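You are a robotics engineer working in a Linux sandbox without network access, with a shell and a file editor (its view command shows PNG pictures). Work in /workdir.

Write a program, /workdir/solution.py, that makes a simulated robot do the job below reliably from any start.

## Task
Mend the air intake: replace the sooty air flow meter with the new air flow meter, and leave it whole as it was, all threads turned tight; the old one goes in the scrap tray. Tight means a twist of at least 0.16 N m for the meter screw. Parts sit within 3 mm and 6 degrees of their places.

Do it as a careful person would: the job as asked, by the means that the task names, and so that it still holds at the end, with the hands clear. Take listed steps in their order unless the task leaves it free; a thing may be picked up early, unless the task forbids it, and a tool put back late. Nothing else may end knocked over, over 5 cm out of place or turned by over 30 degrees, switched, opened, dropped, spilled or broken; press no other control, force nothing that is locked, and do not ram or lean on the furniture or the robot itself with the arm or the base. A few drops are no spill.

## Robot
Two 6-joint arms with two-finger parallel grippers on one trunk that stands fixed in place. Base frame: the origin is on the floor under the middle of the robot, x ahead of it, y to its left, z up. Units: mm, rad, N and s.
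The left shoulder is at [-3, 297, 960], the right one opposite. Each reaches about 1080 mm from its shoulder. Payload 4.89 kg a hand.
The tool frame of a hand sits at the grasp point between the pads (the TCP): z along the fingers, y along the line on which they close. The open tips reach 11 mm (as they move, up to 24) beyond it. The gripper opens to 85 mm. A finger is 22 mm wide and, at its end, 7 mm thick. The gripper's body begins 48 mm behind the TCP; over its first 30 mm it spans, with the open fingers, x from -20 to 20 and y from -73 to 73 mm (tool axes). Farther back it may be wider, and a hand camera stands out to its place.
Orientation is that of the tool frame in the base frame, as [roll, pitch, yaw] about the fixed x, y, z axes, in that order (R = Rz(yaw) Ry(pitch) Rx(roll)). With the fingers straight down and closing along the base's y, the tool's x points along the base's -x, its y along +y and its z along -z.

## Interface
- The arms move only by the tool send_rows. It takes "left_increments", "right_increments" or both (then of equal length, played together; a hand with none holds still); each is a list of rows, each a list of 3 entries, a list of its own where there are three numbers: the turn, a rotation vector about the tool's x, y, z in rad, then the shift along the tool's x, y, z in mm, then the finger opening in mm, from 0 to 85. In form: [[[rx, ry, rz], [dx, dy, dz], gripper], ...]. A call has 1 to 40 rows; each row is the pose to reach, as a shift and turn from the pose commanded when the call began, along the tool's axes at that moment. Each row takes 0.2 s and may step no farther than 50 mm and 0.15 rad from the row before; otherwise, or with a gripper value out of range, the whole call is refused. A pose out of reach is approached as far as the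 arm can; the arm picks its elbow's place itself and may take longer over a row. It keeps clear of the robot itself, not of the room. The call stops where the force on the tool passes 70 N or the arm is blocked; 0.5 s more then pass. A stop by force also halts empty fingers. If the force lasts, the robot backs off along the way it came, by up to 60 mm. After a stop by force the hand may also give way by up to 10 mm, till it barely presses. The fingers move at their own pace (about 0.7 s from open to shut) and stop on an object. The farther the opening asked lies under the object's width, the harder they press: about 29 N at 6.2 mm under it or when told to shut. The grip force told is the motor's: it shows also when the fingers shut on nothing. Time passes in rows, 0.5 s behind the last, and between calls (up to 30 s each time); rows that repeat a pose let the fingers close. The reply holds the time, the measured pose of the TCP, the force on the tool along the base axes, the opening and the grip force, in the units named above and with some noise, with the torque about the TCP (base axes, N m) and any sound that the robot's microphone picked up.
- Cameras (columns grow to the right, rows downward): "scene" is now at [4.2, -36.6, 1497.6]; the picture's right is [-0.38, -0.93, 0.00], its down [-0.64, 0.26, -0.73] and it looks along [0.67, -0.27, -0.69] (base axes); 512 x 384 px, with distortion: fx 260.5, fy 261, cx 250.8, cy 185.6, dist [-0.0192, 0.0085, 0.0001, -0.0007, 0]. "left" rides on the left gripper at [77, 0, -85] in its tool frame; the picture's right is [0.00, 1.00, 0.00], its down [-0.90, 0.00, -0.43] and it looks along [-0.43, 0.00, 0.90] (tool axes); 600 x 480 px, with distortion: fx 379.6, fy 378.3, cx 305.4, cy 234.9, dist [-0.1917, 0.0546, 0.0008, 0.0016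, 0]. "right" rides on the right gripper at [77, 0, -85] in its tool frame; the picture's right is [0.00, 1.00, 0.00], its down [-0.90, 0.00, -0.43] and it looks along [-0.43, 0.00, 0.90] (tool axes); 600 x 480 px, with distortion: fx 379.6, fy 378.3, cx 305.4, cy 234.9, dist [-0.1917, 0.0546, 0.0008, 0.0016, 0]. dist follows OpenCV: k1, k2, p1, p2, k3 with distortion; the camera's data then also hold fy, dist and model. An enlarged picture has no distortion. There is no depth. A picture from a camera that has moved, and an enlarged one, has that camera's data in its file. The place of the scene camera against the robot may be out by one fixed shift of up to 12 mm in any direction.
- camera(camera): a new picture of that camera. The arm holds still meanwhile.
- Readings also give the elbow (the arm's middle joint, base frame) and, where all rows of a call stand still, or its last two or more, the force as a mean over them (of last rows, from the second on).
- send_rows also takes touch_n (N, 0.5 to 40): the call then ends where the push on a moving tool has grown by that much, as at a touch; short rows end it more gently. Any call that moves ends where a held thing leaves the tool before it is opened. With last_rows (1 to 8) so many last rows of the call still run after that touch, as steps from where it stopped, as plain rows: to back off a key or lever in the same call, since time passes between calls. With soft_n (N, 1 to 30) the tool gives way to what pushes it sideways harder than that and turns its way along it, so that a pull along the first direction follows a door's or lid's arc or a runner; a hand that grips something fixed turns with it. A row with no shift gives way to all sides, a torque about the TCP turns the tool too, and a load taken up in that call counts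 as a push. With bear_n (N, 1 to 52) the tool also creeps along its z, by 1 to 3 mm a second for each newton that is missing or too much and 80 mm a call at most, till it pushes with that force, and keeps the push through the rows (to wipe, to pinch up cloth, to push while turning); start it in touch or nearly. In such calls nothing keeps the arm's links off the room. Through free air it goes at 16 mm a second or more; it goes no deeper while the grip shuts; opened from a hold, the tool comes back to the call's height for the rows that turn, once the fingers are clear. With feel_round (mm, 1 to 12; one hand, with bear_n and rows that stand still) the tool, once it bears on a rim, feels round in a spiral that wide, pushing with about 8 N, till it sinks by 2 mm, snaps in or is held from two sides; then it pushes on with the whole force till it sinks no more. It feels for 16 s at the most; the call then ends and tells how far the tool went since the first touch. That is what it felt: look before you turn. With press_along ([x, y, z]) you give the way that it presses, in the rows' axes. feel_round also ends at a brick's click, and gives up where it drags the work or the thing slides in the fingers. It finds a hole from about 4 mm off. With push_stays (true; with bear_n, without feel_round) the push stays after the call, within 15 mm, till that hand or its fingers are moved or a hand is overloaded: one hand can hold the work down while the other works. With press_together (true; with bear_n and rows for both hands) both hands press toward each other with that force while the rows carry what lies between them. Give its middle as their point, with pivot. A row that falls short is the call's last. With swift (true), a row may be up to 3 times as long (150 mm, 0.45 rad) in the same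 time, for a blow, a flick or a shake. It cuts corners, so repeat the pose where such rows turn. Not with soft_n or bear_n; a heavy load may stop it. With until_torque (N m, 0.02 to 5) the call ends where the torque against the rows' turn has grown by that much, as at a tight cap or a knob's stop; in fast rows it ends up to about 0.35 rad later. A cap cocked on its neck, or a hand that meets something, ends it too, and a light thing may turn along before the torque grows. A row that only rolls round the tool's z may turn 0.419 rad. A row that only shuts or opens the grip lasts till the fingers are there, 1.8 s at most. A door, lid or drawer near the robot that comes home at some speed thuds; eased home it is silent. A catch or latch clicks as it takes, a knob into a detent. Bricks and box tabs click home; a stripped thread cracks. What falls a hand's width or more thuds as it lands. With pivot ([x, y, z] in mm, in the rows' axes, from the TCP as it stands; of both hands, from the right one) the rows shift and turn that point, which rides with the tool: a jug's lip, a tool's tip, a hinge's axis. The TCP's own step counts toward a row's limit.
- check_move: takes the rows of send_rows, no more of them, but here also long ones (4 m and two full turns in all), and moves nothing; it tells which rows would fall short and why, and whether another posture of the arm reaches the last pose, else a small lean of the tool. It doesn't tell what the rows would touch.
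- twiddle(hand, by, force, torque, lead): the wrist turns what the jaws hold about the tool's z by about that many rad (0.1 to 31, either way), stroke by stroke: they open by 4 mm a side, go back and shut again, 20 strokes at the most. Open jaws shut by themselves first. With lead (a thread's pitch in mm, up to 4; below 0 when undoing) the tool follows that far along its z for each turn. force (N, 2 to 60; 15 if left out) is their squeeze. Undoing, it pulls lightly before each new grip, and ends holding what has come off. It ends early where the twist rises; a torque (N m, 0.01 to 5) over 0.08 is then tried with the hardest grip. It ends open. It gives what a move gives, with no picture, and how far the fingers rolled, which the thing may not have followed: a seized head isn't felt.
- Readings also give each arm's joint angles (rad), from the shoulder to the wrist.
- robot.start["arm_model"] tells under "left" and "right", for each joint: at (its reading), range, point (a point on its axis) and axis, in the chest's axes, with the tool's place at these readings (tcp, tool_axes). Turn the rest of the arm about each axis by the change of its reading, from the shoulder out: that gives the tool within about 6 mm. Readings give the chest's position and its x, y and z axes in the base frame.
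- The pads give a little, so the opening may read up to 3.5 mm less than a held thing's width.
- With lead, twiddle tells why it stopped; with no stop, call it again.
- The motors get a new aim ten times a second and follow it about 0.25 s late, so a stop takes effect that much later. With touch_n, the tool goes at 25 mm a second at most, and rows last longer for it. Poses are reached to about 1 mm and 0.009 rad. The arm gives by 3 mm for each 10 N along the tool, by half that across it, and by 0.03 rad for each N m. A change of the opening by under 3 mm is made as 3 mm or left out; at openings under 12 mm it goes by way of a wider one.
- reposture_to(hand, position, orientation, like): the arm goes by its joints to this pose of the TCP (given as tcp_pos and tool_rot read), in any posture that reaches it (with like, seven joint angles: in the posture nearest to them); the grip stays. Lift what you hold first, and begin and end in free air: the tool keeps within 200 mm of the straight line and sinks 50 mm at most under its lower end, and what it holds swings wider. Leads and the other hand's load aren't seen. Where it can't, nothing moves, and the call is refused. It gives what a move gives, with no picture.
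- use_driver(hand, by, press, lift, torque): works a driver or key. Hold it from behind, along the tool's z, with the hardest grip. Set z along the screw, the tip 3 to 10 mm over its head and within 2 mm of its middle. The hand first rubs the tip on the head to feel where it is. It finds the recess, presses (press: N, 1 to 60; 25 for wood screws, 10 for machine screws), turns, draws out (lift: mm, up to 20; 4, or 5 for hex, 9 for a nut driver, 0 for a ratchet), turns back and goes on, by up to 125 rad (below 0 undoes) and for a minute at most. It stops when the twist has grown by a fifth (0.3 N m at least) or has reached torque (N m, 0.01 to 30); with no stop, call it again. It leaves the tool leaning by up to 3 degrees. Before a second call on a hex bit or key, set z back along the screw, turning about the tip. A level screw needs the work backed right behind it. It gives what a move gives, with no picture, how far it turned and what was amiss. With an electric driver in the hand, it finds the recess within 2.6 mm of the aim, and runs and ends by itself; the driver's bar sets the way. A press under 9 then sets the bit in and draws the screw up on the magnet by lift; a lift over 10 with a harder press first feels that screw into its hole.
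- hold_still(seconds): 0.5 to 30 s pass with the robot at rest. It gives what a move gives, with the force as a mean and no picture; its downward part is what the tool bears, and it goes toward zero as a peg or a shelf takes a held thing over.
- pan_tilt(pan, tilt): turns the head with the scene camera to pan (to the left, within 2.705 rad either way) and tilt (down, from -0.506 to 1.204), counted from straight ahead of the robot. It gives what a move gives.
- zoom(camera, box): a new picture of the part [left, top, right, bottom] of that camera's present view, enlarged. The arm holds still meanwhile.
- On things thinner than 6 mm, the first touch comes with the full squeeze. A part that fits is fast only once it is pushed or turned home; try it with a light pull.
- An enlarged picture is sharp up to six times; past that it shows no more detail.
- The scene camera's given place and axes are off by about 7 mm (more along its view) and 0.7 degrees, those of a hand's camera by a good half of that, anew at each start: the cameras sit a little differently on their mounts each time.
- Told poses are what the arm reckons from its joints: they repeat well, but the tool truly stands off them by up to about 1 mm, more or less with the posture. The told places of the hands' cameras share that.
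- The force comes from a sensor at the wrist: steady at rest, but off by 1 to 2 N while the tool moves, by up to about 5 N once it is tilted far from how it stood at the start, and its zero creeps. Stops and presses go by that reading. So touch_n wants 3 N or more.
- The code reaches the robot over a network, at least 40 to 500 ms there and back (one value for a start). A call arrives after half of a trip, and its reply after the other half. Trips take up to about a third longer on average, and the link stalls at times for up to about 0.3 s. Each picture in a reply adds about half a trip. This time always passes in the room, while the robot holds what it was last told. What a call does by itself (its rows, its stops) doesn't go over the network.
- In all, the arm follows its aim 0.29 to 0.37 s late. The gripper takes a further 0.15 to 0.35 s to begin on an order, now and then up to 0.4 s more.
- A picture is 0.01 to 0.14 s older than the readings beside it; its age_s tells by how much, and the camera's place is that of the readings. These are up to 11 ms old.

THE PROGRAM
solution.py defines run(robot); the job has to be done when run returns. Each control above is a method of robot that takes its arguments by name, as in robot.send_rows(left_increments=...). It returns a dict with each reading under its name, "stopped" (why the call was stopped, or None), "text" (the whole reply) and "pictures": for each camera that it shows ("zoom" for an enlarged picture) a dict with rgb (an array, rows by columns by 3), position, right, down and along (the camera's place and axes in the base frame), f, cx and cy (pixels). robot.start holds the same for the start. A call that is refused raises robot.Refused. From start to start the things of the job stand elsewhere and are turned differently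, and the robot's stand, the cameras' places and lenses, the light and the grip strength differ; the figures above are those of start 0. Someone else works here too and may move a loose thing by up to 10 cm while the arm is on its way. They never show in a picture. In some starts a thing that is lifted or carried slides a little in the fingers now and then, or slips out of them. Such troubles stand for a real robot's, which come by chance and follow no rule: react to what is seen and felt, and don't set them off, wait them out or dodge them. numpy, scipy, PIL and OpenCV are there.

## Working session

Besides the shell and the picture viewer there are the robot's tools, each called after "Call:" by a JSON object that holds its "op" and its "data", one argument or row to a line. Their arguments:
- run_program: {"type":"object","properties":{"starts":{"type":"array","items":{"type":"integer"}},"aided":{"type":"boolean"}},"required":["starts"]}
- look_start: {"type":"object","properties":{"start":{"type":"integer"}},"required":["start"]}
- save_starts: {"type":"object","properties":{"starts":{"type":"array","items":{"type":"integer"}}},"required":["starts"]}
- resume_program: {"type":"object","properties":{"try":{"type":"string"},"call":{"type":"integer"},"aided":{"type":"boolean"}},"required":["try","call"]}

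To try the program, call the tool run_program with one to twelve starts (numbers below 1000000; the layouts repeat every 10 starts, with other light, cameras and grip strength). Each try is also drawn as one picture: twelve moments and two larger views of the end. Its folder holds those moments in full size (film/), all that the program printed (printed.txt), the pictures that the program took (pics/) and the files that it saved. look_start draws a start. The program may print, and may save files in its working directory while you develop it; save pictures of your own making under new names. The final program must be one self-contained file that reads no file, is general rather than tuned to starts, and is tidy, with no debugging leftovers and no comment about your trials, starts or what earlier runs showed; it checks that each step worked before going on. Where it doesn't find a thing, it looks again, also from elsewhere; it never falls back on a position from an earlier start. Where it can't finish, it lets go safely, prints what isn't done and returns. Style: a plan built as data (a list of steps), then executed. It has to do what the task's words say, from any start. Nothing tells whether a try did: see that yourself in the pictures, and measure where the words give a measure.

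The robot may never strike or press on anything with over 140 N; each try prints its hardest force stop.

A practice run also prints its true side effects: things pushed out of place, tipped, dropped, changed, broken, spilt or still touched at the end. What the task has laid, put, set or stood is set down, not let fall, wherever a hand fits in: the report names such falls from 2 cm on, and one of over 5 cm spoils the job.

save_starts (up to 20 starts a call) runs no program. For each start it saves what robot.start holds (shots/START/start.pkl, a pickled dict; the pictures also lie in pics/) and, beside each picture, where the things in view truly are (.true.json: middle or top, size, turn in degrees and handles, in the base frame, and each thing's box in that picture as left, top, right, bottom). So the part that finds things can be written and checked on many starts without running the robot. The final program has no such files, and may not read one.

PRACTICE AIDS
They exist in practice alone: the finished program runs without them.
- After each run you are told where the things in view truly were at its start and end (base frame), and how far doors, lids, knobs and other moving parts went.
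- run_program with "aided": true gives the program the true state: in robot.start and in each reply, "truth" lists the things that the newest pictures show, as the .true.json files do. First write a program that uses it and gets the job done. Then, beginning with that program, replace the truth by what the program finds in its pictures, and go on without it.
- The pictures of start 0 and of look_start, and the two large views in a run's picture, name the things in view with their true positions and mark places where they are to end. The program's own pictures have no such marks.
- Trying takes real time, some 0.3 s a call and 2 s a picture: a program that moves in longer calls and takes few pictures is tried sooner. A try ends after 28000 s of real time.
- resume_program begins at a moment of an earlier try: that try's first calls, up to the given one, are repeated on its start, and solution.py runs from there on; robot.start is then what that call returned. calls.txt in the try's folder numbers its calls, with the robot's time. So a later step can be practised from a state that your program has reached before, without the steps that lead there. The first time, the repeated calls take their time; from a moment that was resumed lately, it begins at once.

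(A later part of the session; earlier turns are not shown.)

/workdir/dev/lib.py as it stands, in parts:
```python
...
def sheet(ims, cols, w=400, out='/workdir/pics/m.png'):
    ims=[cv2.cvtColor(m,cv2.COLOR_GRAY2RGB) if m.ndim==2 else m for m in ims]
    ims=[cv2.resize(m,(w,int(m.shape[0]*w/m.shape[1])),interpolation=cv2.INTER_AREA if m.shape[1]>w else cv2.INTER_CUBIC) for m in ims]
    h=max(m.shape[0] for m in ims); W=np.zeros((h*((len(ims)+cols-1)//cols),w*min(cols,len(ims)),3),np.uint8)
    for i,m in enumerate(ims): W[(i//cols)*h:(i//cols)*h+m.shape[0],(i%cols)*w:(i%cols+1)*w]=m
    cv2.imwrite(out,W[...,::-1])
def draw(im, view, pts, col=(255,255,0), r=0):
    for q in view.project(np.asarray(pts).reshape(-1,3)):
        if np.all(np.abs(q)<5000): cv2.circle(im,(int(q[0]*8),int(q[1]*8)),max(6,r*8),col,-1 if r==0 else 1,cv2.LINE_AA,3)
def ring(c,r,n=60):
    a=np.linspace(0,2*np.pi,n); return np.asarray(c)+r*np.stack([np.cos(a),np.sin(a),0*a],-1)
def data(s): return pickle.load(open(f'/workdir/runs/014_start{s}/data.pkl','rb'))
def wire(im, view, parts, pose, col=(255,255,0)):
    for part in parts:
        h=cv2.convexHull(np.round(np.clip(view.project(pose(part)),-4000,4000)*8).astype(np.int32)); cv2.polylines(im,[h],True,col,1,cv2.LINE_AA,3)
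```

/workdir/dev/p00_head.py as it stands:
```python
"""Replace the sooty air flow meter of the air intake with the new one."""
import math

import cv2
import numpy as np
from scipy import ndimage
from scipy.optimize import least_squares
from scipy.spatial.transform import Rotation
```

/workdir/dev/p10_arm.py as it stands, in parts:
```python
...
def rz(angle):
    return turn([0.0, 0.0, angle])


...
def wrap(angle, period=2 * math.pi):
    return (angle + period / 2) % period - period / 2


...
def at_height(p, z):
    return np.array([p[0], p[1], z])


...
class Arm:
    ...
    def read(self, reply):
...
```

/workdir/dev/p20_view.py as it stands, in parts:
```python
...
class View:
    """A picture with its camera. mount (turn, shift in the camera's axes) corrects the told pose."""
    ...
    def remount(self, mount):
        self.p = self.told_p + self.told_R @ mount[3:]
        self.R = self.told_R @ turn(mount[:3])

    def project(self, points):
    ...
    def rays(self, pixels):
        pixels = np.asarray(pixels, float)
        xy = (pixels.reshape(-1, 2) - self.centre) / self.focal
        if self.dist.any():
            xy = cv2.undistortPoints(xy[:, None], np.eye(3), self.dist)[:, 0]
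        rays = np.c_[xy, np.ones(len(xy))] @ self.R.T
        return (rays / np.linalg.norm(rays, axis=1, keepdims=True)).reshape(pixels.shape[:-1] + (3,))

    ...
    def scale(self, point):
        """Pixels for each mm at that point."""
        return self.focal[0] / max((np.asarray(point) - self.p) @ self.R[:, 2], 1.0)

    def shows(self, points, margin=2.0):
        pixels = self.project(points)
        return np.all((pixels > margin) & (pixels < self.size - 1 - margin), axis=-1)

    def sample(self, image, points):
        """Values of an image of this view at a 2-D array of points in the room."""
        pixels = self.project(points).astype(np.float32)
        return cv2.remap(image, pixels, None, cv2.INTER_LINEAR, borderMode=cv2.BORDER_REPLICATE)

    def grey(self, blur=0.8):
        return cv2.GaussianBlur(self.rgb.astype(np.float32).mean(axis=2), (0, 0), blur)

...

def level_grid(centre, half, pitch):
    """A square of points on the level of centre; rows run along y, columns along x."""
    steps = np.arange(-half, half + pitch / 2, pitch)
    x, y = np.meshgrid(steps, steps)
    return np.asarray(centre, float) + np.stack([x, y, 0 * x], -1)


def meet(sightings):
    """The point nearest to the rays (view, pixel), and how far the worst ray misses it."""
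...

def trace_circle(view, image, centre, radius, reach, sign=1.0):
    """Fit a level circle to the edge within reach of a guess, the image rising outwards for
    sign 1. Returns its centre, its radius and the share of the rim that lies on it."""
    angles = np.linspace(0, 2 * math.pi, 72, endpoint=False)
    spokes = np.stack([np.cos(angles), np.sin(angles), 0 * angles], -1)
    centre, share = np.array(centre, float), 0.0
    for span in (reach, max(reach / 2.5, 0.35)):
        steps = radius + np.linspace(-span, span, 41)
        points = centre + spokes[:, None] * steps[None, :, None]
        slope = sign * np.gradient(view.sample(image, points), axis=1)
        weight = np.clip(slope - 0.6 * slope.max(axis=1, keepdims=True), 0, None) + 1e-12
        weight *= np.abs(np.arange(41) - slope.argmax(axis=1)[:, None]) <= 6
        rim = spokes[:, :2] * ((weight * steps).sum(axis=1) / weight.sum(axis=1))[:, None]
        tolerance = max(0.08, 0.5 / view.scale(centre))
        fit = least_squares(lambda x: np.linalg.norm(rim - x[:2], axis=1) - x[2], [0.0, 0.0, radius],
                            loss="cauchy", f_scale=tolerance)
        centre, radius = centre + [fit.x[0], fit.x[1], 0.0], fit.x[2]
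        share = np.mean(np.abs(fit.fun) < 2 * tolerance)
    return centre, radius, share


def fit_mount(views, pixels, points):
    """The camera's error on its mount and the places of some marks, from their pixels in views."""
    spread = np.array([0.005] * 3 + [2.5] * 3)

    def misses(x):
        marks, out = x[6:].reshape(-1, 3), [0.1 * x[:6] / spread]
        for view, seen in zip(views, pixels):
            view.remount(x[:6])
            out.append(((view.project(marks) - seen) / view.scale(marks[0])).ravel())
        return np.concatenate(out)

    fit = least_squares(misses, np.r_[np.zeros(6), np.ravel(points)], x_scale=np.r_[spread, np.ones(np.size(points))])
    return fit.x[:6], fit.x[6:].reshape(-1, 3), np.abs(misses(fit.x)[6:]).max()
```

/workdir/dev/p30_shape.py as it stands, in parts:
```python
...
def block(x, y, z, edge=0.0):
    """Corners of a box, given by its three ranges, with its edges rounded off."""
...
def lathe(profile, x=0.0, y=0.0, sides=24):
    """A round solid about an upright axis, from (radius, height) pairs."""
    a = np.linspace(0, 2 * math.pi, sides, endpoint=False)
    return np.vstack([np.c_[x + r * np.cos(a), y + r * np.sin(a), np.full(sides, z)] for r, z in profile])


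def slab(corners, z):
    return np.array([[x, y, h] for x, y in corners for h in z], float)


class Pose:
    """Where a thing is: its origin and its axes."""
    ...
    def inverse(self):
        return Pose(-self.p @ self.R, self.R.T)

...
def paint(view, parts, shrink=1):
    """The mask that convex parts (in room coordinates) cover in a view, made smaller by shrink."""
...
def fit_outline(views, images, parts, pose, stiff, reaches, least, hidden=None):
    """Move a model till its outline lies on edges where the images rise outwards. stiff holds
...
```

View /workdir/pics/m.png

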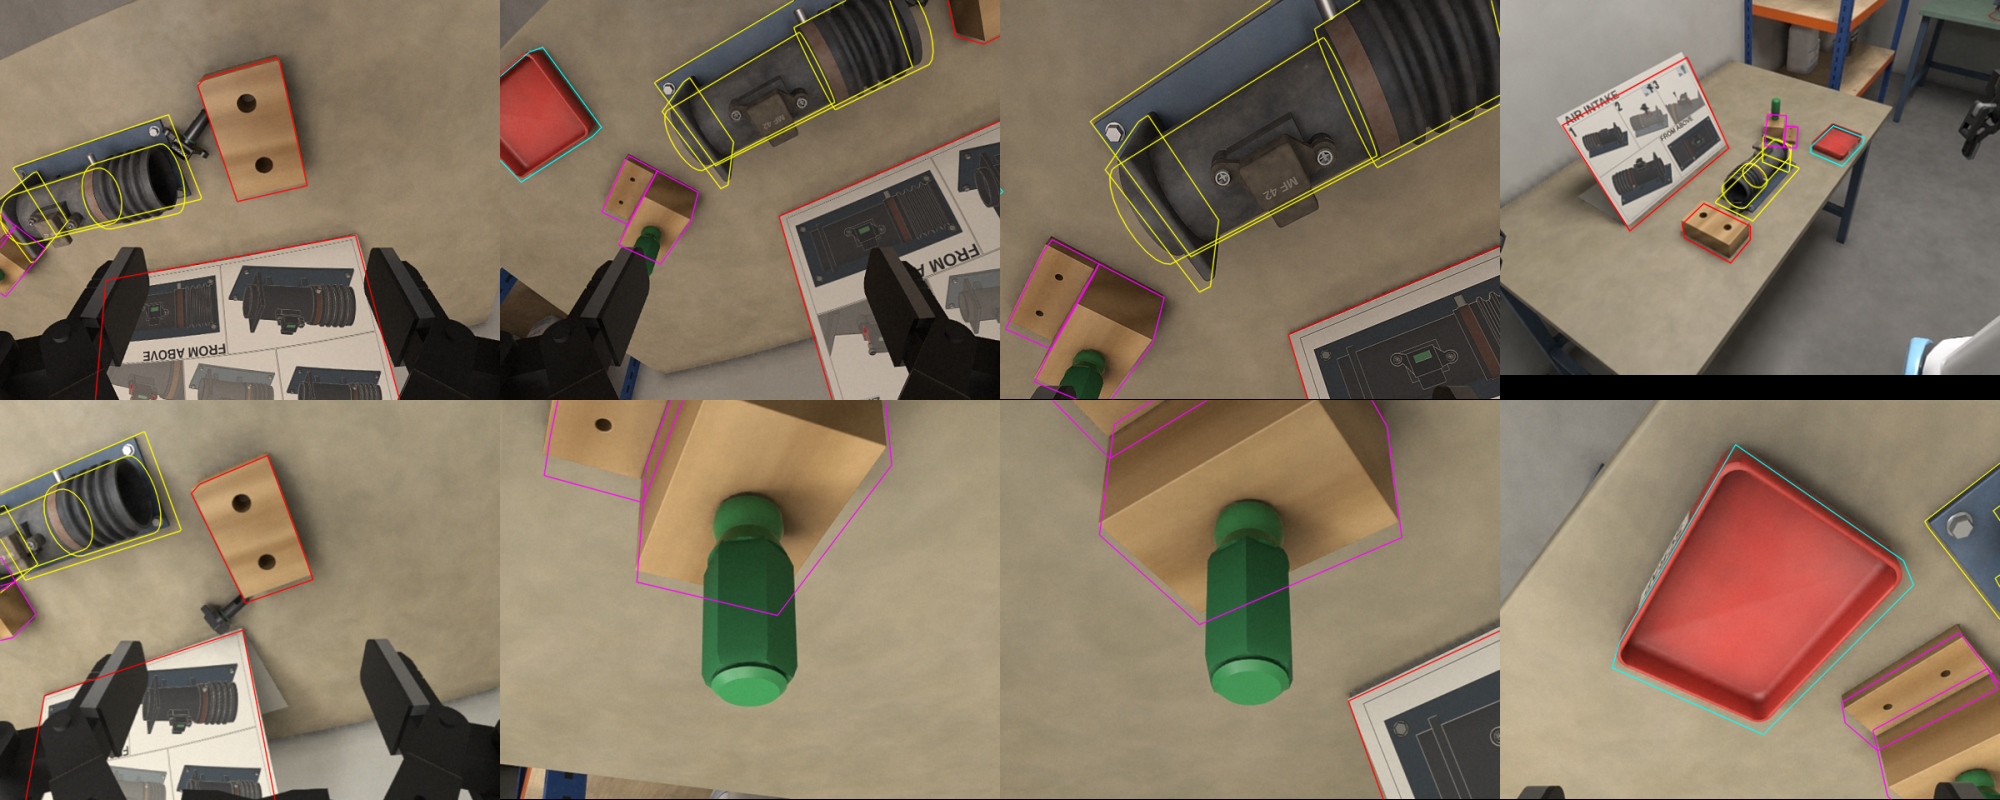

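```bash
cd /workdir/dev; python3 - <<'E'
s=open('p20_view.py').read()
old=s[s.index("    def grey(self"):s.index("def level_grid")]
new='''    @functools.cached_property
    def logs(self):
        """Logarithms of red, green and blue, so that steps count alike in light and shadow."""
        return np.log(cv2.GaussianBlur(self.rgb.astype(np.float32), (0, 0), 0.9) + 8.0)


def brightness(view):
    return view.logs.mean(axis=2)


def whiteness(view):
    return view.logs.min(axis=2)


def warmth(view):
    return view.logs[..., 0] - view.logs[..., 2]


def redness(view):
    return view.logs[..., 0] - view.logs[..., 1]


def greenness(view):
    return view.logs[..., 1] - (view.logs[..., 0] + view.logs[..., 2]) / 2


def blackness(view):
    """High on dark, colourless things; the bench stays low even where it lies in shadow."""
    return 5.0 - brightness(view) - 2.0 * warmth(view)


'''
open('p20_view.py','w').write(s.replace(old,new))
s=open('p00_head.py').read().replace("import math\n","import functools\nimport itertools\nimport math\n")
open('p00_head.py','w').write(s)
E
cat > p35_things.py <<'E'


# ---------------------------------------------------------------- the things of the job

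def pipe(radius, x, z):
    return lathe([(radius, x[0]), (radius, x[1])])[:, [2, 0, 1]] + [0, 0, z]


# A meter's origin lies on its probe's axis under the flange; y points to the connector.
EARS = np.array([[-25.0, 5.0, 0.0], [24.0, -11.0, 0.0]])
EAR_TOP, PROBE, HEAD_TOP = 6.5, 44.0, 18.0
METER = [block((-14, 14), (-13, 13), (0, HEAD_TOP), 2.0), block((-11.8, 11.8), (10, 27), (4, 13.5), 1.2),
         lathe([(8.2, 0), (8.2, 2 - PROBE), (6.2, -PROBE)]),
         slab([(-14, -10), (-14, 12), (-24, 11.4), (-26, -1.4)], (0, 5.6)),
         slab([(14, -11.7), (14, 4.5), (25, -4.6), (23, -17.4)], (0, 5.6))]
METER += [lathe([(6.7, 0), (6.7, 6.2)], x, y) for x, y, _ in EARS]

# The intake shares the frame of the meter that sits in it.
SEAT = 95.0
INTAKE = [block((-141, 104), (-60, 60), (-SEAT, 6 - SEAT)), pipe(35, (-50, 90), -42), pipe(41, (-132, -48), -42),
          block((68, 76), (-44, 44), (-89, 2))]

# A screw's origin is the middle of its head's top.
SCREW_HEAD, SCREW_LENGTH, SCREW_RING, PITCH = 3.7, 15.5, 3.27, 0.8
SCREW_TIGHT, SCREW_FREE = 10.3, 15.0

# The driver's origin is its tip; its flats face y and every 60 degrees from there.
HANDLE_FOOT, HANDLE_TOP, HANDLE_FLATS = 56.0, 126.0, 27.0
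HEXAGON = [(15.0 * math.cos(a), 15.0 * math.sin(a)) for k in range(6)
           for a in (k * math.pi / 3 - 0.07, k * math.pi / 3 + 0.07)]
HANDLE = [np.vstack([slab(HEXAGON, (76, 118)), lathe([(11.5, 72), (12.5, 122)])]),
          lathe([(12.5, 121), (10.0, HANDLE_TOP)]), lathe([(9.0, HANDLE_FOOT), (12.0, 61), (9.5, 69)])]
BLADE = [lathe([(0.8, 0), (3, 7), (3, HANDLE_FOOT)], sides=12)]

# What stands on the bench has its origin on the bench.
STAND_TOP, STAND_HOLE = 50.0, 9.75
STAND = [block((-42, 42), (-70, 70), (0, STAND_TOP))]
STAND_HOLES = np.array([[0.0, -36.0, STAND_TOP], [0.0, 36.0, STAND_TOP]])
RACK_TOP = 60.0
RACK = [block((-45, 45), (-30, 30), (0, RACK_TOP)), block((-45, 45), (-70, -30), (0, 20))]
TRAY = [np.vstack([slab([(sx * x, sy * y) for sx in (-1, 1) for sy in (-1, 1) for x, y in ((70 - a, 47 - a), (62 - a, 55 - a))], (z,))
                   for a, z in ((4, 0), (0, 25))])]
LEAFLET = [np.array([[x, y, z] for x in (-210, 210) for y, z in ((0, 0), (2, 0), (153, 265))], float)]
E
cat >> p30_shape.py <<'E'


def blobs(image, levels, least, most):
    """Connected patches of an image above each of the levels, with an area in the given range."""
    areas = []
    for level in levels:
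        mask = cv2.morphologyEx((image > level).astype(np.uint8), cv2.MORPH_OPEN, np.ones((2, 2), np.uint8))
        for contour in cv2.findContours(mask, cv2.RETR_LIST, cv2.CHAIN_APPROX_SIMPLE)[0]:
            area, middle = cv2.contourArea(contour, True), contour[:, 0].mean(axis=0)
            if least < -area < most and not any(abs(area / a - 1) < 0.06 and np.abs(middle - m).max() < 8 for a, m in areas):
                areas.append((area, middle))
                yield contour


def centroid(mask):
    m = cv2.moments(mask, True)
    return np.array([m["m10"], m["m01"]]) / max(m["m00"], 1.0), m["m00"]


def lay_on_blob(view, contour, parts, level, period, convex):
    """The upright pose at which a model best covers a blob, and how well it does (0 to 1).
    The model's origin is on the given level; with none, the blob's size tells it."""
    shrink = 2 if cv2.contourArea(contour) > 1200 else 1
    blob = np.zeros((int(view.size[1]) // shrink, int(view.size[0]) // shrink), np.uint8)
    cv2.fillPoly(blob, [(cv2.convexHull(contour) if convex else contour) * 8 // shrink], 1, shift=3)
    pixel, area = centroid(blob)
    corners = np.vstack(parts)
    middle = (corners.min(axis=0) + corners.max(axis=0)) / 2
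    ray = view.rays(pixel * shrink)
    if ray[2] > -0.2:
        return None, 0.0
    distance = 600.0 if level is None else (level + middle[2] - view.p[2]) / ray[2]

    def lay(yaw, distance):
        aim = pixel
        for step in range(3):
            ray = view.rays(aim * shrink)
            if level is not None:
                distance = (level + middle[2] - view.p[2]) / min(ray[2], -0.1)
            pose = Pose(view.p + distance * ray - rz(yaw) @ middle, rz(yaw))
            mask = paint(view, [pose(part) for part in parts], shrink)
            painted, covered = centroid(mask)
            if not covered or (step == 0 and level is not None and not 0.4 < covered / area < 2.5):
                return 0.0, yaw, distance, pose
            aim, distance = aim + pixel - painted, distance * math.sqrt(covered / area)
        both = cv2.countNonZero(mask & blob)
        return both / (covered + area - both), yaw, distance, pose

    best = (0.0, 0.0, distance, None)
    for yaw in np.arange(0.0, period - 0.01, math.pi / 8):
        best = max(best, lay(yaw, best[2]), key=lambda b: b[0])
    for step in (0.2, 0.1, 0.05) if best[0] > 0.5 else ():
        best = max(best, lay(best[1] - step, best[2]), lay(best[1] + step, best[2]), key=lambda b: b[0])
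    return best[3], best[0]


def spot(view, image, levels, parts, level, period, fits=lambda pose: True, convex=True, least=0.7):
    """The upright pose of a model that best explains some bright blob of the image, or None."""
    best = (least, None)
    for contour in blobs(image, levels, 60, image.size / 3):
        pose, score = lay_on_blob(view, contour, parts, level, period, convex)
        if score > best[0] and fits(pose):
            best = (score, pose)
    spot.score = best[0]
    return best[1]
E
cat > t7.py <<'E'
exec(open('lib.py').read())
def has_holes(v,pose):
    im=brightness(v); h=v.sample(im,pose(STAND_HOLES)[None])[0]; w=v.sample(im,pose(STAND_HOLES*[1,0,1])[None])[0]
    return (w-h).max()>.5
ims=[]
for s in range(20,30):
    d=data(s); T=d['T']
    for v in (View(d['scene'][1],np.zeros(6)),):
        t0=time.process_time(); im=v.rgb.copy(); out=[]
        st=spot(v,warmth(v),np.arange(.35,1.0,.08),STAND,None,np.pi,lambda p: has_holes(v,p) and np.linalg.norm(p.p[:2])<1200); out.append((st,spot.score,'meter stand',STAND))
        b=st.p[2]
        near=lambda p: np.linalg.norm(p.p-st.p)<800
        out.append((spot(v,redness(v),np.arange(.5,1.0,.15),TRAY,b,np.pi,near),spot.score,'scrap tray',TRAY))
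        out.append((spot(v,greenness(v),np.arange(.25,.7,.1),HANDLE,b+5,.1,near,least=.55),spot.score,'green screwdriver',HANDLE))
        out.append((spot(v,blackness(v),np.arange(-.8,.7,.15),INTAKE,b+SEAT,2*np.pi,near,convex=False,least=.6),spot.score,'sooty air flow meter',INTAKE))
        w=whiteness(v)
        out.append((spot(v,w,np.arange(4.8,5.5,.04),LEAFLET,b,2*np.pi,near),spot.score,'leaflet',LEAFLET))
        print(s,round(b,1),round(time.process_time()-t0,1),end=' | ')
        for P,sc,n,parts in out:
            if P is None: print(n,'NONE',end=' | '); continue
            wire(im,v,parts,P); t=np.array(T[n]['centre'])
            if n=='leaflet': t=t+rz(np.radians(T[n]['yaw']))@[0,-96,0]
            print(n[:6],np.round((P.p-t)[:2]),round(np.degrees(wrap(P.yaw-np.radians(T[n]['yaw'])))),round(sc,2),end=' | ')
        print(); ims.append(im)
sheet(ims,4,500)
E
python3 t7.py
```

```text
20 729.4 1.7 | meter  [22. -6.] -180 0.97 | scrap  [ 32. -19.] 179 0.97 | green  [ 45. -20.] 12 0.92 | sooty  [-392.  544.] 87 0.92 | leafle [38. -6.] -2 0.97 | 
21 705.2 1.8 | meter  [30.  5.] -177 0.98 | scrap  [ 50. -13.] -179 0.96 | green  [62. -8.] 35 0.96 | sooty  [36. -7.] 0 0.94 | leafle [67.  8.] -4 0.95 | 
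22 720.9 1.6 | meter  [32. -2.] 179 0.97 | scrap  [ 43. -17.] 179 0.97 | green  [ 59. -10.] 33 0.96 | sooty  [34. -9.] 0 0.93 | leafle [71.  9.] -2 0.95 | 
23 713.9 1.4 | meter  [15.  6.] -180 0.97 | scrap  [28. -7.] -177 0.96 | green  [43. -2.] 32 0.96 | sooty  [18. -1.] 0 0.9 | leafle [40. 15.] -3 0.95 | 
24 749.9 1.7 | meter  [ 0. -3.] -177 0.95 | scrap  [1. 1.] -176 0.91 | green  [ 2. -1.] 5 0.74 | sooty  [-440.  513.] -93 0.93 | leafle [ 2. -3.] 1 0.98 | 
25 735.3 1.7 | meter  [ 8. -9.] -177 0.97 | scrap  [ 17. -17.] -180 0.96 | green  [ 26. -16.] 13 0.89 | sooty  [  7. -17.] 0 0.93 | leafle [ 23. -11.] -1 0.97 | 
26 713.9 1.7 | meter  [-3. -5.] -177 0.97 | scrap  [  3. -14.] -1 0.93 | green  [ 10. -12.] 30 0.89 | sooty  [ -7. -10.] 0 0.93 | leafle [12. -2.] -1 0.97 | 
27 692.5 1.7 | meter  [ 38. -11.] 179 0.94 | scrap  [ 59. -35.] 178 0.95 | green  [ 76. -23.] 5 0.88 | sooty  [ 45. -22.] 0 0.93 | leafle [73.  1.] -4 0.93 | 
28 733.7 1.9 | meter  [-3. -3.] -178 0.96 | scrap  [ 12. -11.] -179 0.96 | green  [10. -5.] 29 0.95 | sooty  [-3. -8.] 0 0.92 | leafle [8. 0.] -2 0.97 | 
29 710.8 1.5 | meter  [30. -9.] -180 0.97 | scrap  [ 38. -19.] -179 0.98 | green  [ 47. -18.] -6 0.86 | sooty  [ 28. -13.] 0 0.93 | leafle [ 56. -14.] -2 0.96 | 
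```

```bash
cd /workdir/dev; cat t1.py t2.py t4.py; cat e10.py e9.py e8.py e7.py
```

```text
from lib import *
for s,yaw in ((5,-45),(2,-38),(16,-45),(4,-45)):
    d=pickle.load(open(f'../runs/013_start{s}/cal.pkl','rb'))
    V=[View(p,np.zeros(6)) for p in d['holes']]
    ax=heading(np.radians(yaw+90))
    G=[d['S']+35*ax,d['S']-35*ax]
    px=[];VV=[]
    for v in V:
        im=v.shades(); o=[];ok=True
        for g in G:
            c,r,sh=trace_circle(v,im,g,9.5,7)
            c,r,sh=trace_circle(v,im,c,9.5,2); o.append(v.project(c)); ok&=sh>.7
        if ok: px.append(np.array(o)); VV.append(v)
    m,P,worst=fit_mount(VV,px,G)
    print(s,len(VV),'mount',np.degrees(m[:3]),m[3:],'\n  P',P[0],P[1],'sep',np.linalg.norm(P[0]-P[1]),'mid-S',P.mean(0)-d['S'],'worst',worst,'r',trace_circle(VV[0],VV[0].shades(),P[0],9.5,2)[1:])
    print('  res',np.array([np.abs((v.project(P)-p)/v.scale(P[0])).max() for v,p in zip(VV,px)]))
    for sub in ([0,1,3,5,7,8],[0,2,4,6,8],[0,2,4,7],[1,3,6,8]):
        m2,P2,w2=fit_mount([VV[i] for i in sub],[px[i] for i in sub],G); print('   sub',sub,np.degrees(m2[:3]-m[:3]),m2[3:]-m[3:],(P2-P).mean(0),round(w2,2))
    np.save(f'mount{s}.npy',m)
from lib import *
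m=np.load('mount5.npy')
d=pickle.load(open('../runs/013_start5/cal.pkl','rb'))
V=[View(p,m) for p in d['screws']]
# triangulate screw top rings
G=[np.array([799,-247.7,845.]),np.array([822,-293.7,845.])]
S=[]
for g in G:
    for it in range(2):
        sg=[]
        for v in V:
            c,r,sh=trace_circle(v,v.shades(),g,3.6,.9,-1)
            if sh>.6: sg.append((v,v.project(c)))
        g,w=meet(sg)
    print(g,w,len(sg),r); S.append(g)
C=(S[0]+S[1])/2; Rm=rz(np.radians(-45)); print(C,(S[0]-C)@Rm)
def ortho(v,origin,ex,ey,hx,hy,k=9):
    x,y=np.meshgrid(np.arange(-hx*k,hx*k)/k,-np.arange(-hy*k,hy*k)/k)
    im=v.sample(v.rgb,origin+x[...,None]*ex+y[...,None]*ey)
    im=(255*(im/255.)**.6).astype(np.uint8)
    for t in range(-hx+hx%5,hx,5): cv2.line(im,((t+hx)*k,0),((t+hx)*k,2*hy*k),(0,255,255) if t%10==0 else (0,110,110),1); cv2.putText(im,str(t),((t+hx)*k,12),0,.35,(255,255,0))
    for t in range(-hy+hy%5,hy,5): cv2.line(im,(0,(hy-t)*k),(2*hx*k,(hy-t)*k),(0,255,255) if t%10==0 else (0,110,110),1); cv2.putText(im,str(t),(0,(hy-t)*k),0,.35,(255,255,0))
    return im
Z=pickle.load(open('../runs/005_start5/z.pkl','rb')); W=[View(p,m) for p in Z]
ims=[ortho(V[7],at_height(C,853),Rm[:,0],Rm[:,1],36,34),ortho(V[7],at_height(C,841.5),Rm[:,0],Rm[:,1],36,34),ortho(W[7],at_height(C,835)-8*Rm[:,1],Rm[:,0],UP,36,34)]
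sheet(ims,3,648)
from lib import *
out=[]
for s,yaw in ((5,-45),(2,-38),(16,-45),(4,-45)):
    d=pickle.load(open(f'../runs/013_start{s}/cal.pkl','rb'))
    V=[View(p,np.zeros(6)) for p in d['holes']]; ax=heading(np.radians(yaw+90)); G=[d['S']+35*ax,d['S']-35*ax]; px=[];VV=[]
    for v in V:
        im=v.shades(); o=[];ok=True
        for g in G:
            c,r,sh=trace_circle(v,im,g,9.5,7); c,r,sh=trace_circle(v,im,c,9.5,2); o.append(v.project(c)); ok&=sh>.7
        if ok: px.append(np.array(o)); VV.append(v)
    m,P,worst=fit_mount(VV,px,G); np.save(f'mount{s}.npy',m)
    V=[View(p,m) for p in d['screws']]
    Rm=rz(np.radians(-45))
    for v in [V[i] for i in (0,1,3,5,-3,-1)]:
      for e in ([-24.5,8,0],[24.5,-8,0]):
        c=v.project(d['M']+Rm@e+[0.5,-.5,0]); h=int(8*v.scale(d['M']))
        out.append(cv2.getRectSubPix(v.rgb,(2*h,2*h),tuple(map(float,c))))
sheet(out,12,150)
def run(robot):
    L, R = Arm(robot, 'left'), Arm(robot, 'right')
    L.go(L.p + [-150, 200, 30])
    m = [t for t in robot.start['truth'] if t['name'].startswith('sooty')][0]['centre']
    st = [t for t in robot.start['truth'] if t['name'].startswith('meter stand')][0]['centre']
    M = np.array([m[0] - 5.66, m[1] - 5.66, 845]); S = np.array([st[0], st[1], 790.])
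    out = {'M': M, 'S': S, 'screws': [], 'holes': [], 'fingers': []}
    for name, C, half in (('screws', M, 42), ('holes', S, 62)):
        for yaw, lean, h, off in [(0, 0, 70, 0), (70, 0, 70, 0), (130, 0, 70, 0), (-70, 0, 70, 0), (-130, 0, 70, 0), (-130, 0, 130, 0), (0, 0, 130, 0), (0, 0, 70, 60), (0, 30, 70, 0), (0, -15, 70, 0)]:
            Rv = facing(rad(yaw), rad(lean))
            p = C - h * Rv[:, 2] - off * Rv[:, 0]
            if R.chain.posture(p, Rv) is None: print('skip', name, yaw, lean); continue
            R.go(p, Rv)
            out[name].append(aimz(R, C, half))
    R.go([520, -60, 900], facing(0))
    for w in (85, 40, 0):
        R.grip(w); out['fingers'].append((R.width, R.p, R.R, aimz(R, R.p + R.R[:, 2] * 12, 30 + w / 2.5)))
    pickle.dump(out, open('cal.pkl', 'wb'))
def run(robot):
    L, R = Arm(robot, 'left'), Arm(robot, 'right'); R.opening = 0.
    R.rise(40, step=10)
    H = np.array([485., 31, 845])   # tip
    Rl = facing(rad(-45), rad(65))
    G = H + [0, 0, 37] - 8 * Rl[:, 2]
    P = G - 90 * heading(rad(-45)) + [0, 0, 100]; q = L.chain.posture(P, facing(rad(-45))); print(q, L.q)
    L.call('reposture_to', hand='left', position=P.tolist(), orientation=Rotation.from_matrix(facing(rad(-45))).as_euler('xyz').tolist(), like=np.insert(q, 2, 0).tolist()); L.opening = 30.
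    L.go(G - 90 * heading(rad(-45)), Rl); show(L, 'wait'); print(L.q)
    R.go(H + [0, 0, 170], facing(rad(45))); R.go(H + [0, 0, 104]); robot.camera(camera='left')
    L.go(G, step=20); L.grip(0); show(L, 'shut'); R.grip(45); show(R, 'open'); R.rise(70); robot.camera(camera='left')
    M = np.array([810.5, -270.7, 835]); my = heading(rad(45))
    Rm = facing(rad(-45))
    R.go(M + 8.25 * my + [0, 0, 130], Rm, opening=60); aimz(R, M + [0, 0, 10], 45)
    R.go(M + 8.25 * my + [0, 0, 4 + 22], step=10); show(R, 'at')
    R.grip(0); show(R, 'grip'); robot.camera(camera='right')
    for k in range(6):
        R.move(R.aim_p + [0, 0, 2], step=1); show(R, 'pull')
    R.rise(55, step=5); show(R, 'out'); aimz(R, R.p - [0, 0, 45], 45); tell(robot, 'right', 'meter screw', 'sooty air flow meter')
    R.rise(20); R.go(R.aim_p + [-40, 40, 0]); aimz(R, M, 40)
    hole = np.array([626, -110, 790]) + 35 * my
    R.go(hole + 8.25 * my + [0, 0, 26 + 44 + 15]); aimz(R, hole + [0, 0, 10], 45); robot.camera(camera='left')
def run(robot):
    print('arm_model' in robot.start); patch_start(robot)
    L, R = Arm(robot, 'left'), Arm(robot, 'right'); R.opening = 0.
    print('fk', R.chain.forward(R.q)[0] - R.p, turn_of(R.chain.forward(R.q)[1].T @ R.R), 'sign', R.chain.forward(R.q)[3][5] @ R.R[:, 2])
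    S = [799, -247.7]
    Rv = facing(yaw_of(-R.R[:, 0])) @ rz(2.3 - R.q[5])
    R.go([S[0], S[1], 975], Rv); show(R, 'over')
    goal = np.array([S[0], S[1], 847 + 104.4 + 2]); R.go(goal, Rv, step=10)
    z = lambda a, dz: (np.array([0, 0, a]), np.array([0, 0, dz]))
    A = 1.5 * np.pi
    for k in range(8):
        t = time.time()
        R.send([z(0, 0)] * 2, bear_n=6); show(R, 'bear')
        R.send([z(-a, 0) for a in np.linspace(0, A, 13)[1:]] + [z(-A, 0)] * 2, bear_n=8); show(R, 'turned')
        R.send([z(0.0, -8), z(.0, -8)] + [z(a, -8) for a in np.linspace(0.0, A, 13)[1:]] + [z(A, -8), z(A, -3)]); show(R, 'back')
        for t in robot.camera(camera='right')['truth']:
            if t['name'] == 'meter screw' and t['centre'][0] < 810: print('      ', t['yaw'], t['foot_top_z'])
import time
def run(robot):
    L, R = Arm(robot, 'left'), Arm(robot, 'right'); R.open = 0; L.open = 40
    def rel(d, rv=(0, 0, 0), n=1, **kw):
        p0, R0 = R.p, R.R
        R.rows([[list(map(float, rv)), list(map(float, d)), 0]] * n, **kw)
        print('cmd', d, rv, n, '-> moved', (R0.T @ (R.p - p0)).round(2), Rot.from_matrix(R0.T @ R.R).as_rotvec().round(4))
    for i in range(3): rel((0, 0, 0))
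    for d in (.1, .1, .2, .2, .3, -.3, .5, -.5, 1, -1, 2, -2, 5, -5): rel((d, 0, 0))
    for d in (.3, -.3, .3, -.3): rel((0, d, 0), n=3)
    for d in (.002, -.002, .01, -.01): rel((0, 0, 0), (d, 0, 0))
    for d in (.3, -.3, .3, -.3): rel((0, d, 0), touch_n=5)
    S = [799, -247.7]
    print(R.q)
    Rv = R.R @ rz(0)
    Rv = down(np.arctan2(R.R[1, 0], R.R[0, 0])) @ rz(2.3 - R.q[6])
    R.move([S[0], S[1], 975], Rv); print(R.q)
    goal = np.array([S[0], S[1], 847 + 104.4 + 2]); R.move(goal, Rv, step=10); R.move(goal, Rv)
    z = lambda a, dz: [[0, 0, float(a)], [0, 0, float(dz)], 0]
    for k in range(7):
        t = time.time()
        R.rows([z(0, 0)] * 2, bear_n=6); show(R, 'bear')
        R.rows([z(-a, 0) for a in np.linspace(0, 1.5 * np.pi, 13)[1:]] + [z(-1.5 * np.pi, 0)] * 2, bear_n=8); show(R, 'turned')
        R.rows([z(0.03, 0), z(.03, -7), z(.03, -7)] + [z(a, -7) for a in np.linspace(0.03, 1.5 * np.pi + .03, 13)[1:]] + [z(1.5 * np.pi + .03, -7), z(1.5 * np.pi + .03, -3)]); show(R, 'back'); print('real', time.time() - t)
        tell(robot, 'right', 'meter screw')
```

```bash
cd /workdir/dev; python3 - <<'E'
s=open('p20_view.py').read()
old=s[s.index("def trace_circle"):s.index("def fit_mount")]
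new='''def round_scores(view, image, centre, half, inner, outer):
    """For level points about centre, how far the image within the inner radii stands above all
    four quarters of the band between the outer radii. Returns the points and their scores."""
    pitch = inner[1] / 10
    n = math.ceil(outer[1] / pitch)
    grid = level_grid(centre, half + n * pitch, pitch)
    patch = view.sample(image, grid)
    y, x = np.mgrid[-n:n + 1, -n:n + 1] * pitch
    r = np.hypot(x, y)

    def mean(where):
        return cv2.filter2D(patch, -1, (where / where.sum()).astype(np.float32))[n:-n, n:-n]

    band = (r >= outer[0]) & (r <= outer[1])
    quarters = [mean(band & side) for side in (x > abs(y), x < -abs(y), y > abs(x), y < -abs(x))]
    scores = mean((r >= inner[0]) & (r <= inner[1])) - (np.max(quarters, axis=0) + np.mean(quarters, axis=0)) / 2
    grid = grid[n:-n, n:-n]
    return grid, np.where(view.shows(grid), scores, -1.0)


def trace_circle(view, image, centre, radius, reach, ridge=False):
    """Fit a level circle, within reach of a guess, to the edge where the image falls outwards,
    or to its ridge. Returns its centre, its radius and the share of the rim that lies on it."""
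    angles = np.linspace(0, 2 * math.pi, 72, endpoint=False)
    spokes = np.stack([np.cos(angles), np.sin(angles), 0 * angles], -1)
    centre, share = np.array(centre, float), 0.0
    for span in (reach, max(reach / 2.5, 0.5)):
        steps = radius + np.linspace(-span, span, 41)
        values = view.sample(image, centre + spokes[:, None] * steps[None, :, None])
        values = ndimage.gaussian_filter1d(values, 1.0, axis=1)
        peaks = values - values.min(axis=1, keepdims=True) if ridge else -np.gradient(values, axis=1)
        weight = np.clip(peaks - 0.6 * peaks.max(axis=1, keepdims=True), 0, None) + 1e-12
        weight *= np.abs(np.arange(41) - peaks.argmax(axis=1)[:, None]) <= 10
        rim = spokes[:, :2] * ((weight * steps).sum(axis=1) / weight.sum(axis=1))[:, None]
        tolerance = max(0.08, 0.5 / view.scale(centre))
        fit = least_squares(lambda x: np.linalg.norm(rim - x[:2], axis=1) - x[2], [0.0, 0.0, radius],
                            loss="cauchy", f_scale=tolerance)
        centre, radius = centre + [fit.x[0], fit.x[1], 0.0], fit.x[2]
        share = np.mean(np.abs(fit.fun) < 2 * tolerance)
    return centre, radius, share


def find_hole(view, guess, radius, reach, contrast=0.3):
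    """The middle of a dark round hole on the level of the guess, or None."""
    image = -brightness(view)
    grid, scores = round_scores(view, image, guess, reach, (0, 0.9 * radius), (1.1 * radius, 1.4 * radius))
    best = np.unravel_index(scores.argmax(), scores.shape)
    if scores[best] < contrast:
        return None
    centre, found, share = trace_circle(view, image, grid[best], radius, 0.25 * radius)
    return centre if share > 0.6 and abs(found / radius - 1) < 0.12 else None


'''
s=s.replace(old,new)
old=s[s.index("def fit_mount"):]
new='''def fit_mount(sightings, marks, apart):
    """The camera's error on its mount and the places of two level marks, that far apart, from
    sightings (view, number of the mark, pixel). Also returns the misses in mm."""
    spread = np.array([0.005] * 3 + [2.5] * 3)

    def misses(x):
        a, b = places = x[6:].reshape(2, 3)
        out = [0.1 * x[:6] / spread, [3 * (np.linalg.norm(a - b) - apart), 3 * (a[2] - b[2])]]
        for view, k, pixel in sightings:
            view.remount(x[:6])
            out.append((view.project(places[k]) - pixel) / view.scale(places[k]))
        return np.concatenate(out)

    fit = least_squares(misses, np.r_[np.zeros(6), np.ravel(marks)], x_scale=np.r_[spread, np.ones(6)])
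    return fit.x[:6], fit.x[6:].reshape(2, 3), np.abs(misses(fit.x)[8:])
'''
open('p20_view.py','w').write(s.replace(old,new))
s=open('p30_shape.py').read()
s=s.replace("""            area, middle = cv2.contourArea(contour, True), contour[:, 0].mean(axis=0)
            if least""","""            area, middle = cv2.contourArea(contour, True), contour[:, 0].mean(axis=0)
            if contour.min() < 2 or np.any(contour[:, 0].max(axis=0) > np.array(image.shape[::-1]) - 3):
                continue
            if least""")
open('p30_shape.py','w').write(s)
E
cat > t8.py <<'E'
exec(open('lib.py').read())
def has_holes(v,pose):
    im=brightness(v); h=v.sample(im,pose(STAND_HOLES)[None])[0]; w=v.sample(im,pose(STAND_HOLES*[1,0,1])[None])[0]
    return (w-h).max()>.5
out=[]
for s in range(20,30):
    d=data(s); T=d['T']; t0=time.process_time(); c=at_height(T['meter stand']['centre'],740)
    v=View(d['stand_top_wide'][0],np.zeros(6))
    st=spot(v,warmth(v),np.arange(.35,1.0,.08),STAND,None,np.pi,lambda p: has_holes(v,p))
    e0=st.p-c
    st,sh=fit_outline([v],[warmth(v)],STAND,st,[0,0,.1,20,20,20],[6,4,2,1],.04)
    print(s,e0,st.p-c,round(sh,2),round(time.process_time()-t0,2))
    V=[View(p,np.zeros(6)) for p in d['holes']]; G=st(STAND_HOLES); sg=[]
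    for v in V:
        for k in (0,1):
            h=find_hole(v,G[k],STAND_HOLE,14)
            if h is not None: sg.append((v,k,v.project(h)))
    m,P,res=fit_mount(sg,G,72.)
    free=[meet([(v,p) for v,k,p in sg if k==j])[0] for j in (0,1)]
    print('   ',len(sg),np.degrees(m[:3]),m[3:],P.mean(0)-c,res.max().round(2),np.linalg.norm(free[0]-free[1]).round(2))
    np.save(f'mount{s}.npy',m)
    M=Pose(np.array(T['sooty air flow meter']['centre'])+rz(np.radians(-45))@[0,-5,13],rz(np.radians(-45)))
    V=[View(p,m) for p in d['screws']]
    for e in EARS:
        g=M(e+[0,0,SCREW_TIGHT]); sg=[];info=[]
        for v in V:
            im=np.exp(brightness(v)-5)
            grid,sc=round_scores(v,im,g,5,(2.9,3.65),(4.6,6)); b=np.unravel_index(sc.argmax(),sc.shape)
            cc,r,sh=trace_circle(v,im,grid[b],SCREW_RING,.7,True); sg.append((v,v.project(cc))); info+=[sc[b],r,sh]
            h=int(7*v.scale(g)); I=v.rgb.copy(); draw(I,v,ring(cc,r,20),(255,0,0)); out.append(cv2.getRectSubPix(I,(2*h,2*h),tuple(map(float,v.project(cc)))))
        p,w=meet(sg); print('      ',M.inverse()(p),round(w,2),np.array(info))
sheet(out,10,160)
E
python3 t8.py
```

```text
Traceback (most recent call last):
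  File "/workdir/dev/t8.py", line 10, in <module>
    e0=st.p-c
       ^^^^
AttributeError: 'NoneType' object has no attribute 'p'
```

View /workdir/pics/m.png

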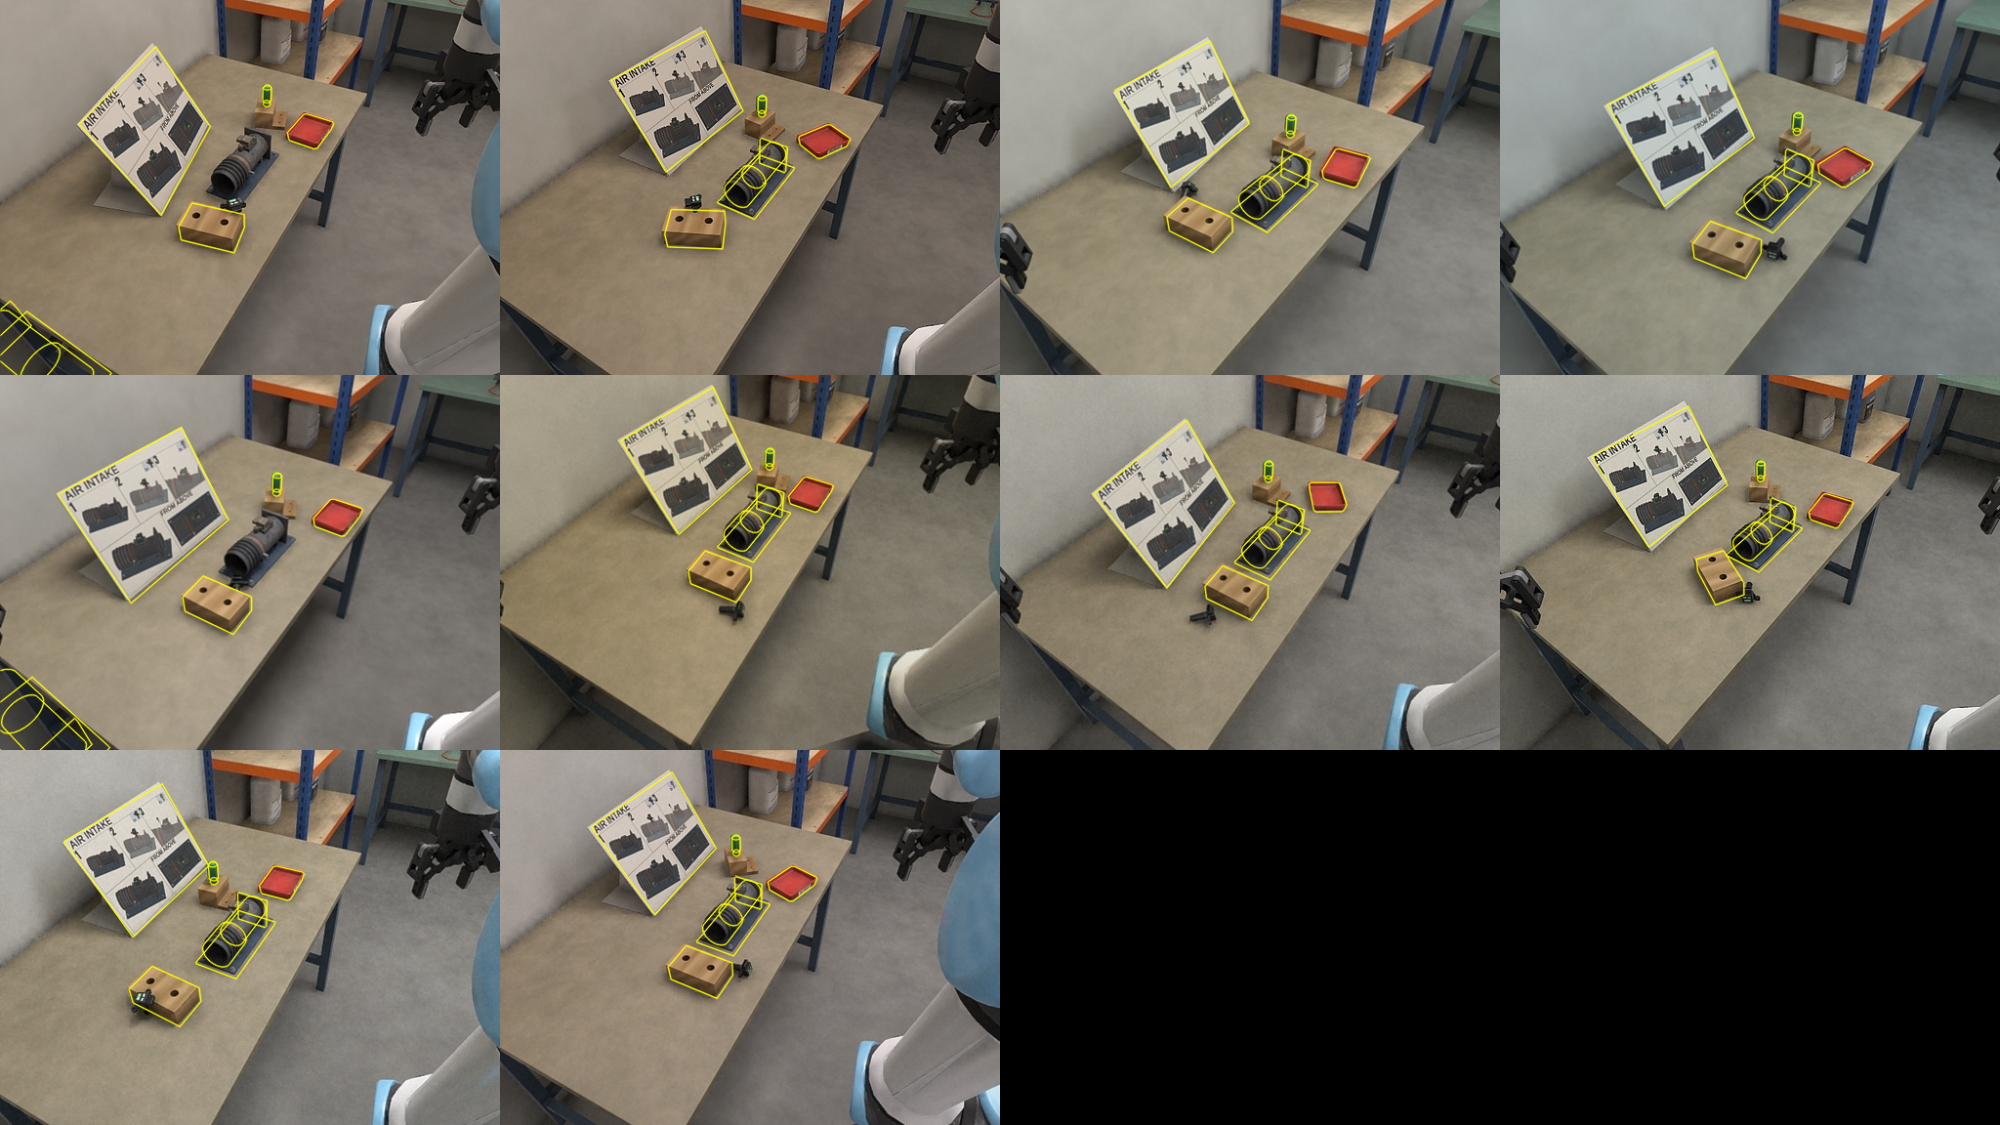

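```bash
cd /workdir/dev; cat > t9.py <<'E'
exec(open('lib.py').read())
ims=[]
for s in range(20,30):
    d=data(s); T=d['T'];c=at_height(T['meter stand']['centre'],740)
    v=View(d['stand_top_wide'][0],np.zeros(6))
    st=spot(v,warmth(v),np.arange(.25,1.0,.08),STAND,None,np.pi)
    im=v.rgb.copy(); wire(im,v,STAND,st); ims.append(im); print(s,st.p-c,spot.score, np.median(warmth(v)), v.sample(warmth(v),(c+[0,0,50])[None,None]))
sheet(ims,5,400)
E
python3 t9.py
```

```text
20 [ 0.721  1.727 -0.859] 0.9636929460580913 0.06455493 [[0.35]]
21 [-0.694  5.17  -3.729] 0.9784550709406201 0.28410625 [[0.55]]
22 [-0.917  1.335 -8.096] 0.9661430119176598 0.2560668 [[0.538]]
23 [ 3.34   3.265 -4.848] 0.9788260519967837 0.10743213 [[0.398]]
24 [-2.388  0.827  0.329] 0.9663561076604554 0.2803166 [[0.561]]
25 [-5.417  0.409 11.111] 0.9746341463414634 0.20362806 [[0.459]]
26 [ 5.644  2.341 -3.321] 0.9622591006423983 0.22796011 [[0.543]]
27 [ 0.04   7.574 -3.206] 0.9694473963868225 0.17892456 [[0.463]]
28 [-2.634 -3.321 16.65 ] 0.9694891201513718 0.30973625 [[0.596]]
29 [ 0.817 10.032 -4.692] 0.9824466648663246 0.19882774 [[0.469]]
```

```bash
cd /workdir/dev; python3 - <<'E'
s=open('p30_shape.py').read()
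s=s.replace('''    """Connected patches of an image above each of the levels, with an area in the given range."""
    areas = []
    for level in levels:
''','''    """Outlines of the patches that stand by each of the levels above the image's median."""
    areas = []
    for level in np.median(image) + np.array(levels):
''')
open('p30_shape.py','w').write(s)
E
sed -i 's/np.arange(.35,1.0,.08)/np.arange(.1,.6,.07)/' t8.py; python3 t8.py
```

```text
20 [-2.234 -0.44   9.371] [-2.234 -0.44   9.371] 0.0 0.16
    12 [-0.081 -0.295 -0.098] [4.626 0.309 4.593] [ 0.413  0.57  50.323] 0.16 72.01
       [-24.14    5.892  11.232] 0.04 [0.77  3.232 1.    1.068 3.242 1.   ]
       [ 24.678 -10.324  10.91 ] 0.03 [0.89  3.241 1.    0.89  3.243 1.   ]
21 [-4.738  3.436  7.873] [-4.738  3.436  7.873] 0.0 0.24
    12 [-0.296 -0.279 -0.029] [-1.549 -0.748  6.085] [ 0.148 -0.24  50.797] 0.19 72.01
       [-23.79    5.551  11.88 ] 0.19 [0.837 3.252 1.    1.063 3.254 1.   ]
       [ 24.827 -10.507  12.428] 0.19 [0.988 3.242 1.    0.481 3.249 1.   ]
22 [ -0.731   1.057 -10.811] [ -0.731   1.057 -10.811] 0.0 0.23
    10 [-0.447  0.48   0.097] [-0.561  2.097 -0.071] [-0.679  0.621 49.28 ] 0.29 72.0
       [-26.454   5.168   6.359] 0.14 [0.727 3.218 1.    1.012 3.22  1.   ]
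       [ 23.598 -10.604   6.669] 0.14 [0.905 3.22  1.    0.825 3.232 1.   ]
23 [-0.714  0.941  7.263] [-0.714  0.941  7.263] 0.0 0.23
    12 [-0.295 -0.007  0.066] [ 2.055 -1.284 -1.204] [-0.101  0.127 50.934] 0.18 71.99
       [-25.038   5.984  10.146] 0.05 [0.531 3.257 1.    0.973 3.253 1.   ]
       [ 24.292 -10.142  10.026] 0.09 [0.907 3.25  1.    0.519 3.252 1.   ]
24 [-0.844  2.53  -6.82 ] [ 6.095 -0.973 -5.013] 0.17 0.29
    12 [-0.516  0.138 -0.111] [-1.222  0.019  1.524] [ 1.065 -0.921 50.588] 0.39 72.0
       [-23.291   5.539  10.   ] 0.02 [0.737 3.256 1.    0.866 3.256 1.   ]
       [ 26.002 -10.51    9.974] 0.01 [0.808 3.253 1.    0.748 3.256 1.   ]
25 [-5.406  0.554 11.629] [-1.937  2.205 12.303] 0.06 0.22
    12 [-0.191  0.188 -0.52 ] [1.328 0.293 7.655] [-0.462  0.875 50.279] 0.3 72.01
       [-24.78    5.346  10.794] 0.21 [0.859 3.246 1.    1.009 3.245 1.   ]
       [ 24.294 -10.148  11.208] 0.21 [0.801 3.243 1.    0.603 3.246 1.   ]
26 [4.32  0.819 2.208] [4.32  0.819 2.208] 0.0 0.32
    12 [ 0.35  -0.029 -0.029] [ 4.49  -1.621  2.394] [-0.087  0.277 50.049] 0.24 72.01
       [-24.238   5.485  10.248] 0.06 [0.574 3.233 1.    1.034 3.248 1.   ]
       [ 24.861 -10.514  10.177] 0.06 [0.846 3.244 1.    0.603 3.243 1.   ]
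27 [ 0.209  7.644 -3.952] [ 0.209  7.644 -3.952] 0.0 0.3
    12 [ 0.369 -0.121  0.014] [-4.325  2.53   2.76 ] [-0.119 -0.455 50.553] 0.24 72.01
       [-24.603   5.555   9.199] 0.17 [0.668 3.234 1.    0.97  3.243 1.   ]
       [ 24.734 -10.792   9.698] 0.15 [0.913 3.24  1.    0.725 3.252 1.   ]
28 [-2.634 -3.321 16.65 ] [-2.634 -3.321 16.65 ] 0.0 0.25
    12 [-0.215  0.452  0.134] [ 1.846 -2.56  10.882] [-0.143  0.191 50.317] 0.18 72.03
       [-24.791   5.563   8.937] 0.18 [0.708 3.251 1.    1.032 3.243 1.   ]
       [ 24.842 -10.691   8.542] 0.16 [0.915 3.245 1.    0.607 3.251 1.   ]
29 [ 1.801 10.533 -5.874] [ 6.62   9.129 -5.729] 0.1 0.2
    12 [ 0.212 -0.401  0.162] [-2.862 -1.147  0.58 ] [-0.584  0.731 49.653] 0.23 72.01
       [-24.861   5.565   9.982] 0.12 [0.673 3.236 1.    1.005 3.239 1.   ]
       [ 24.136 -10.54   10.066] 0.12 [0.862 3.233 1.    0.785 3.241 1.   ]
```

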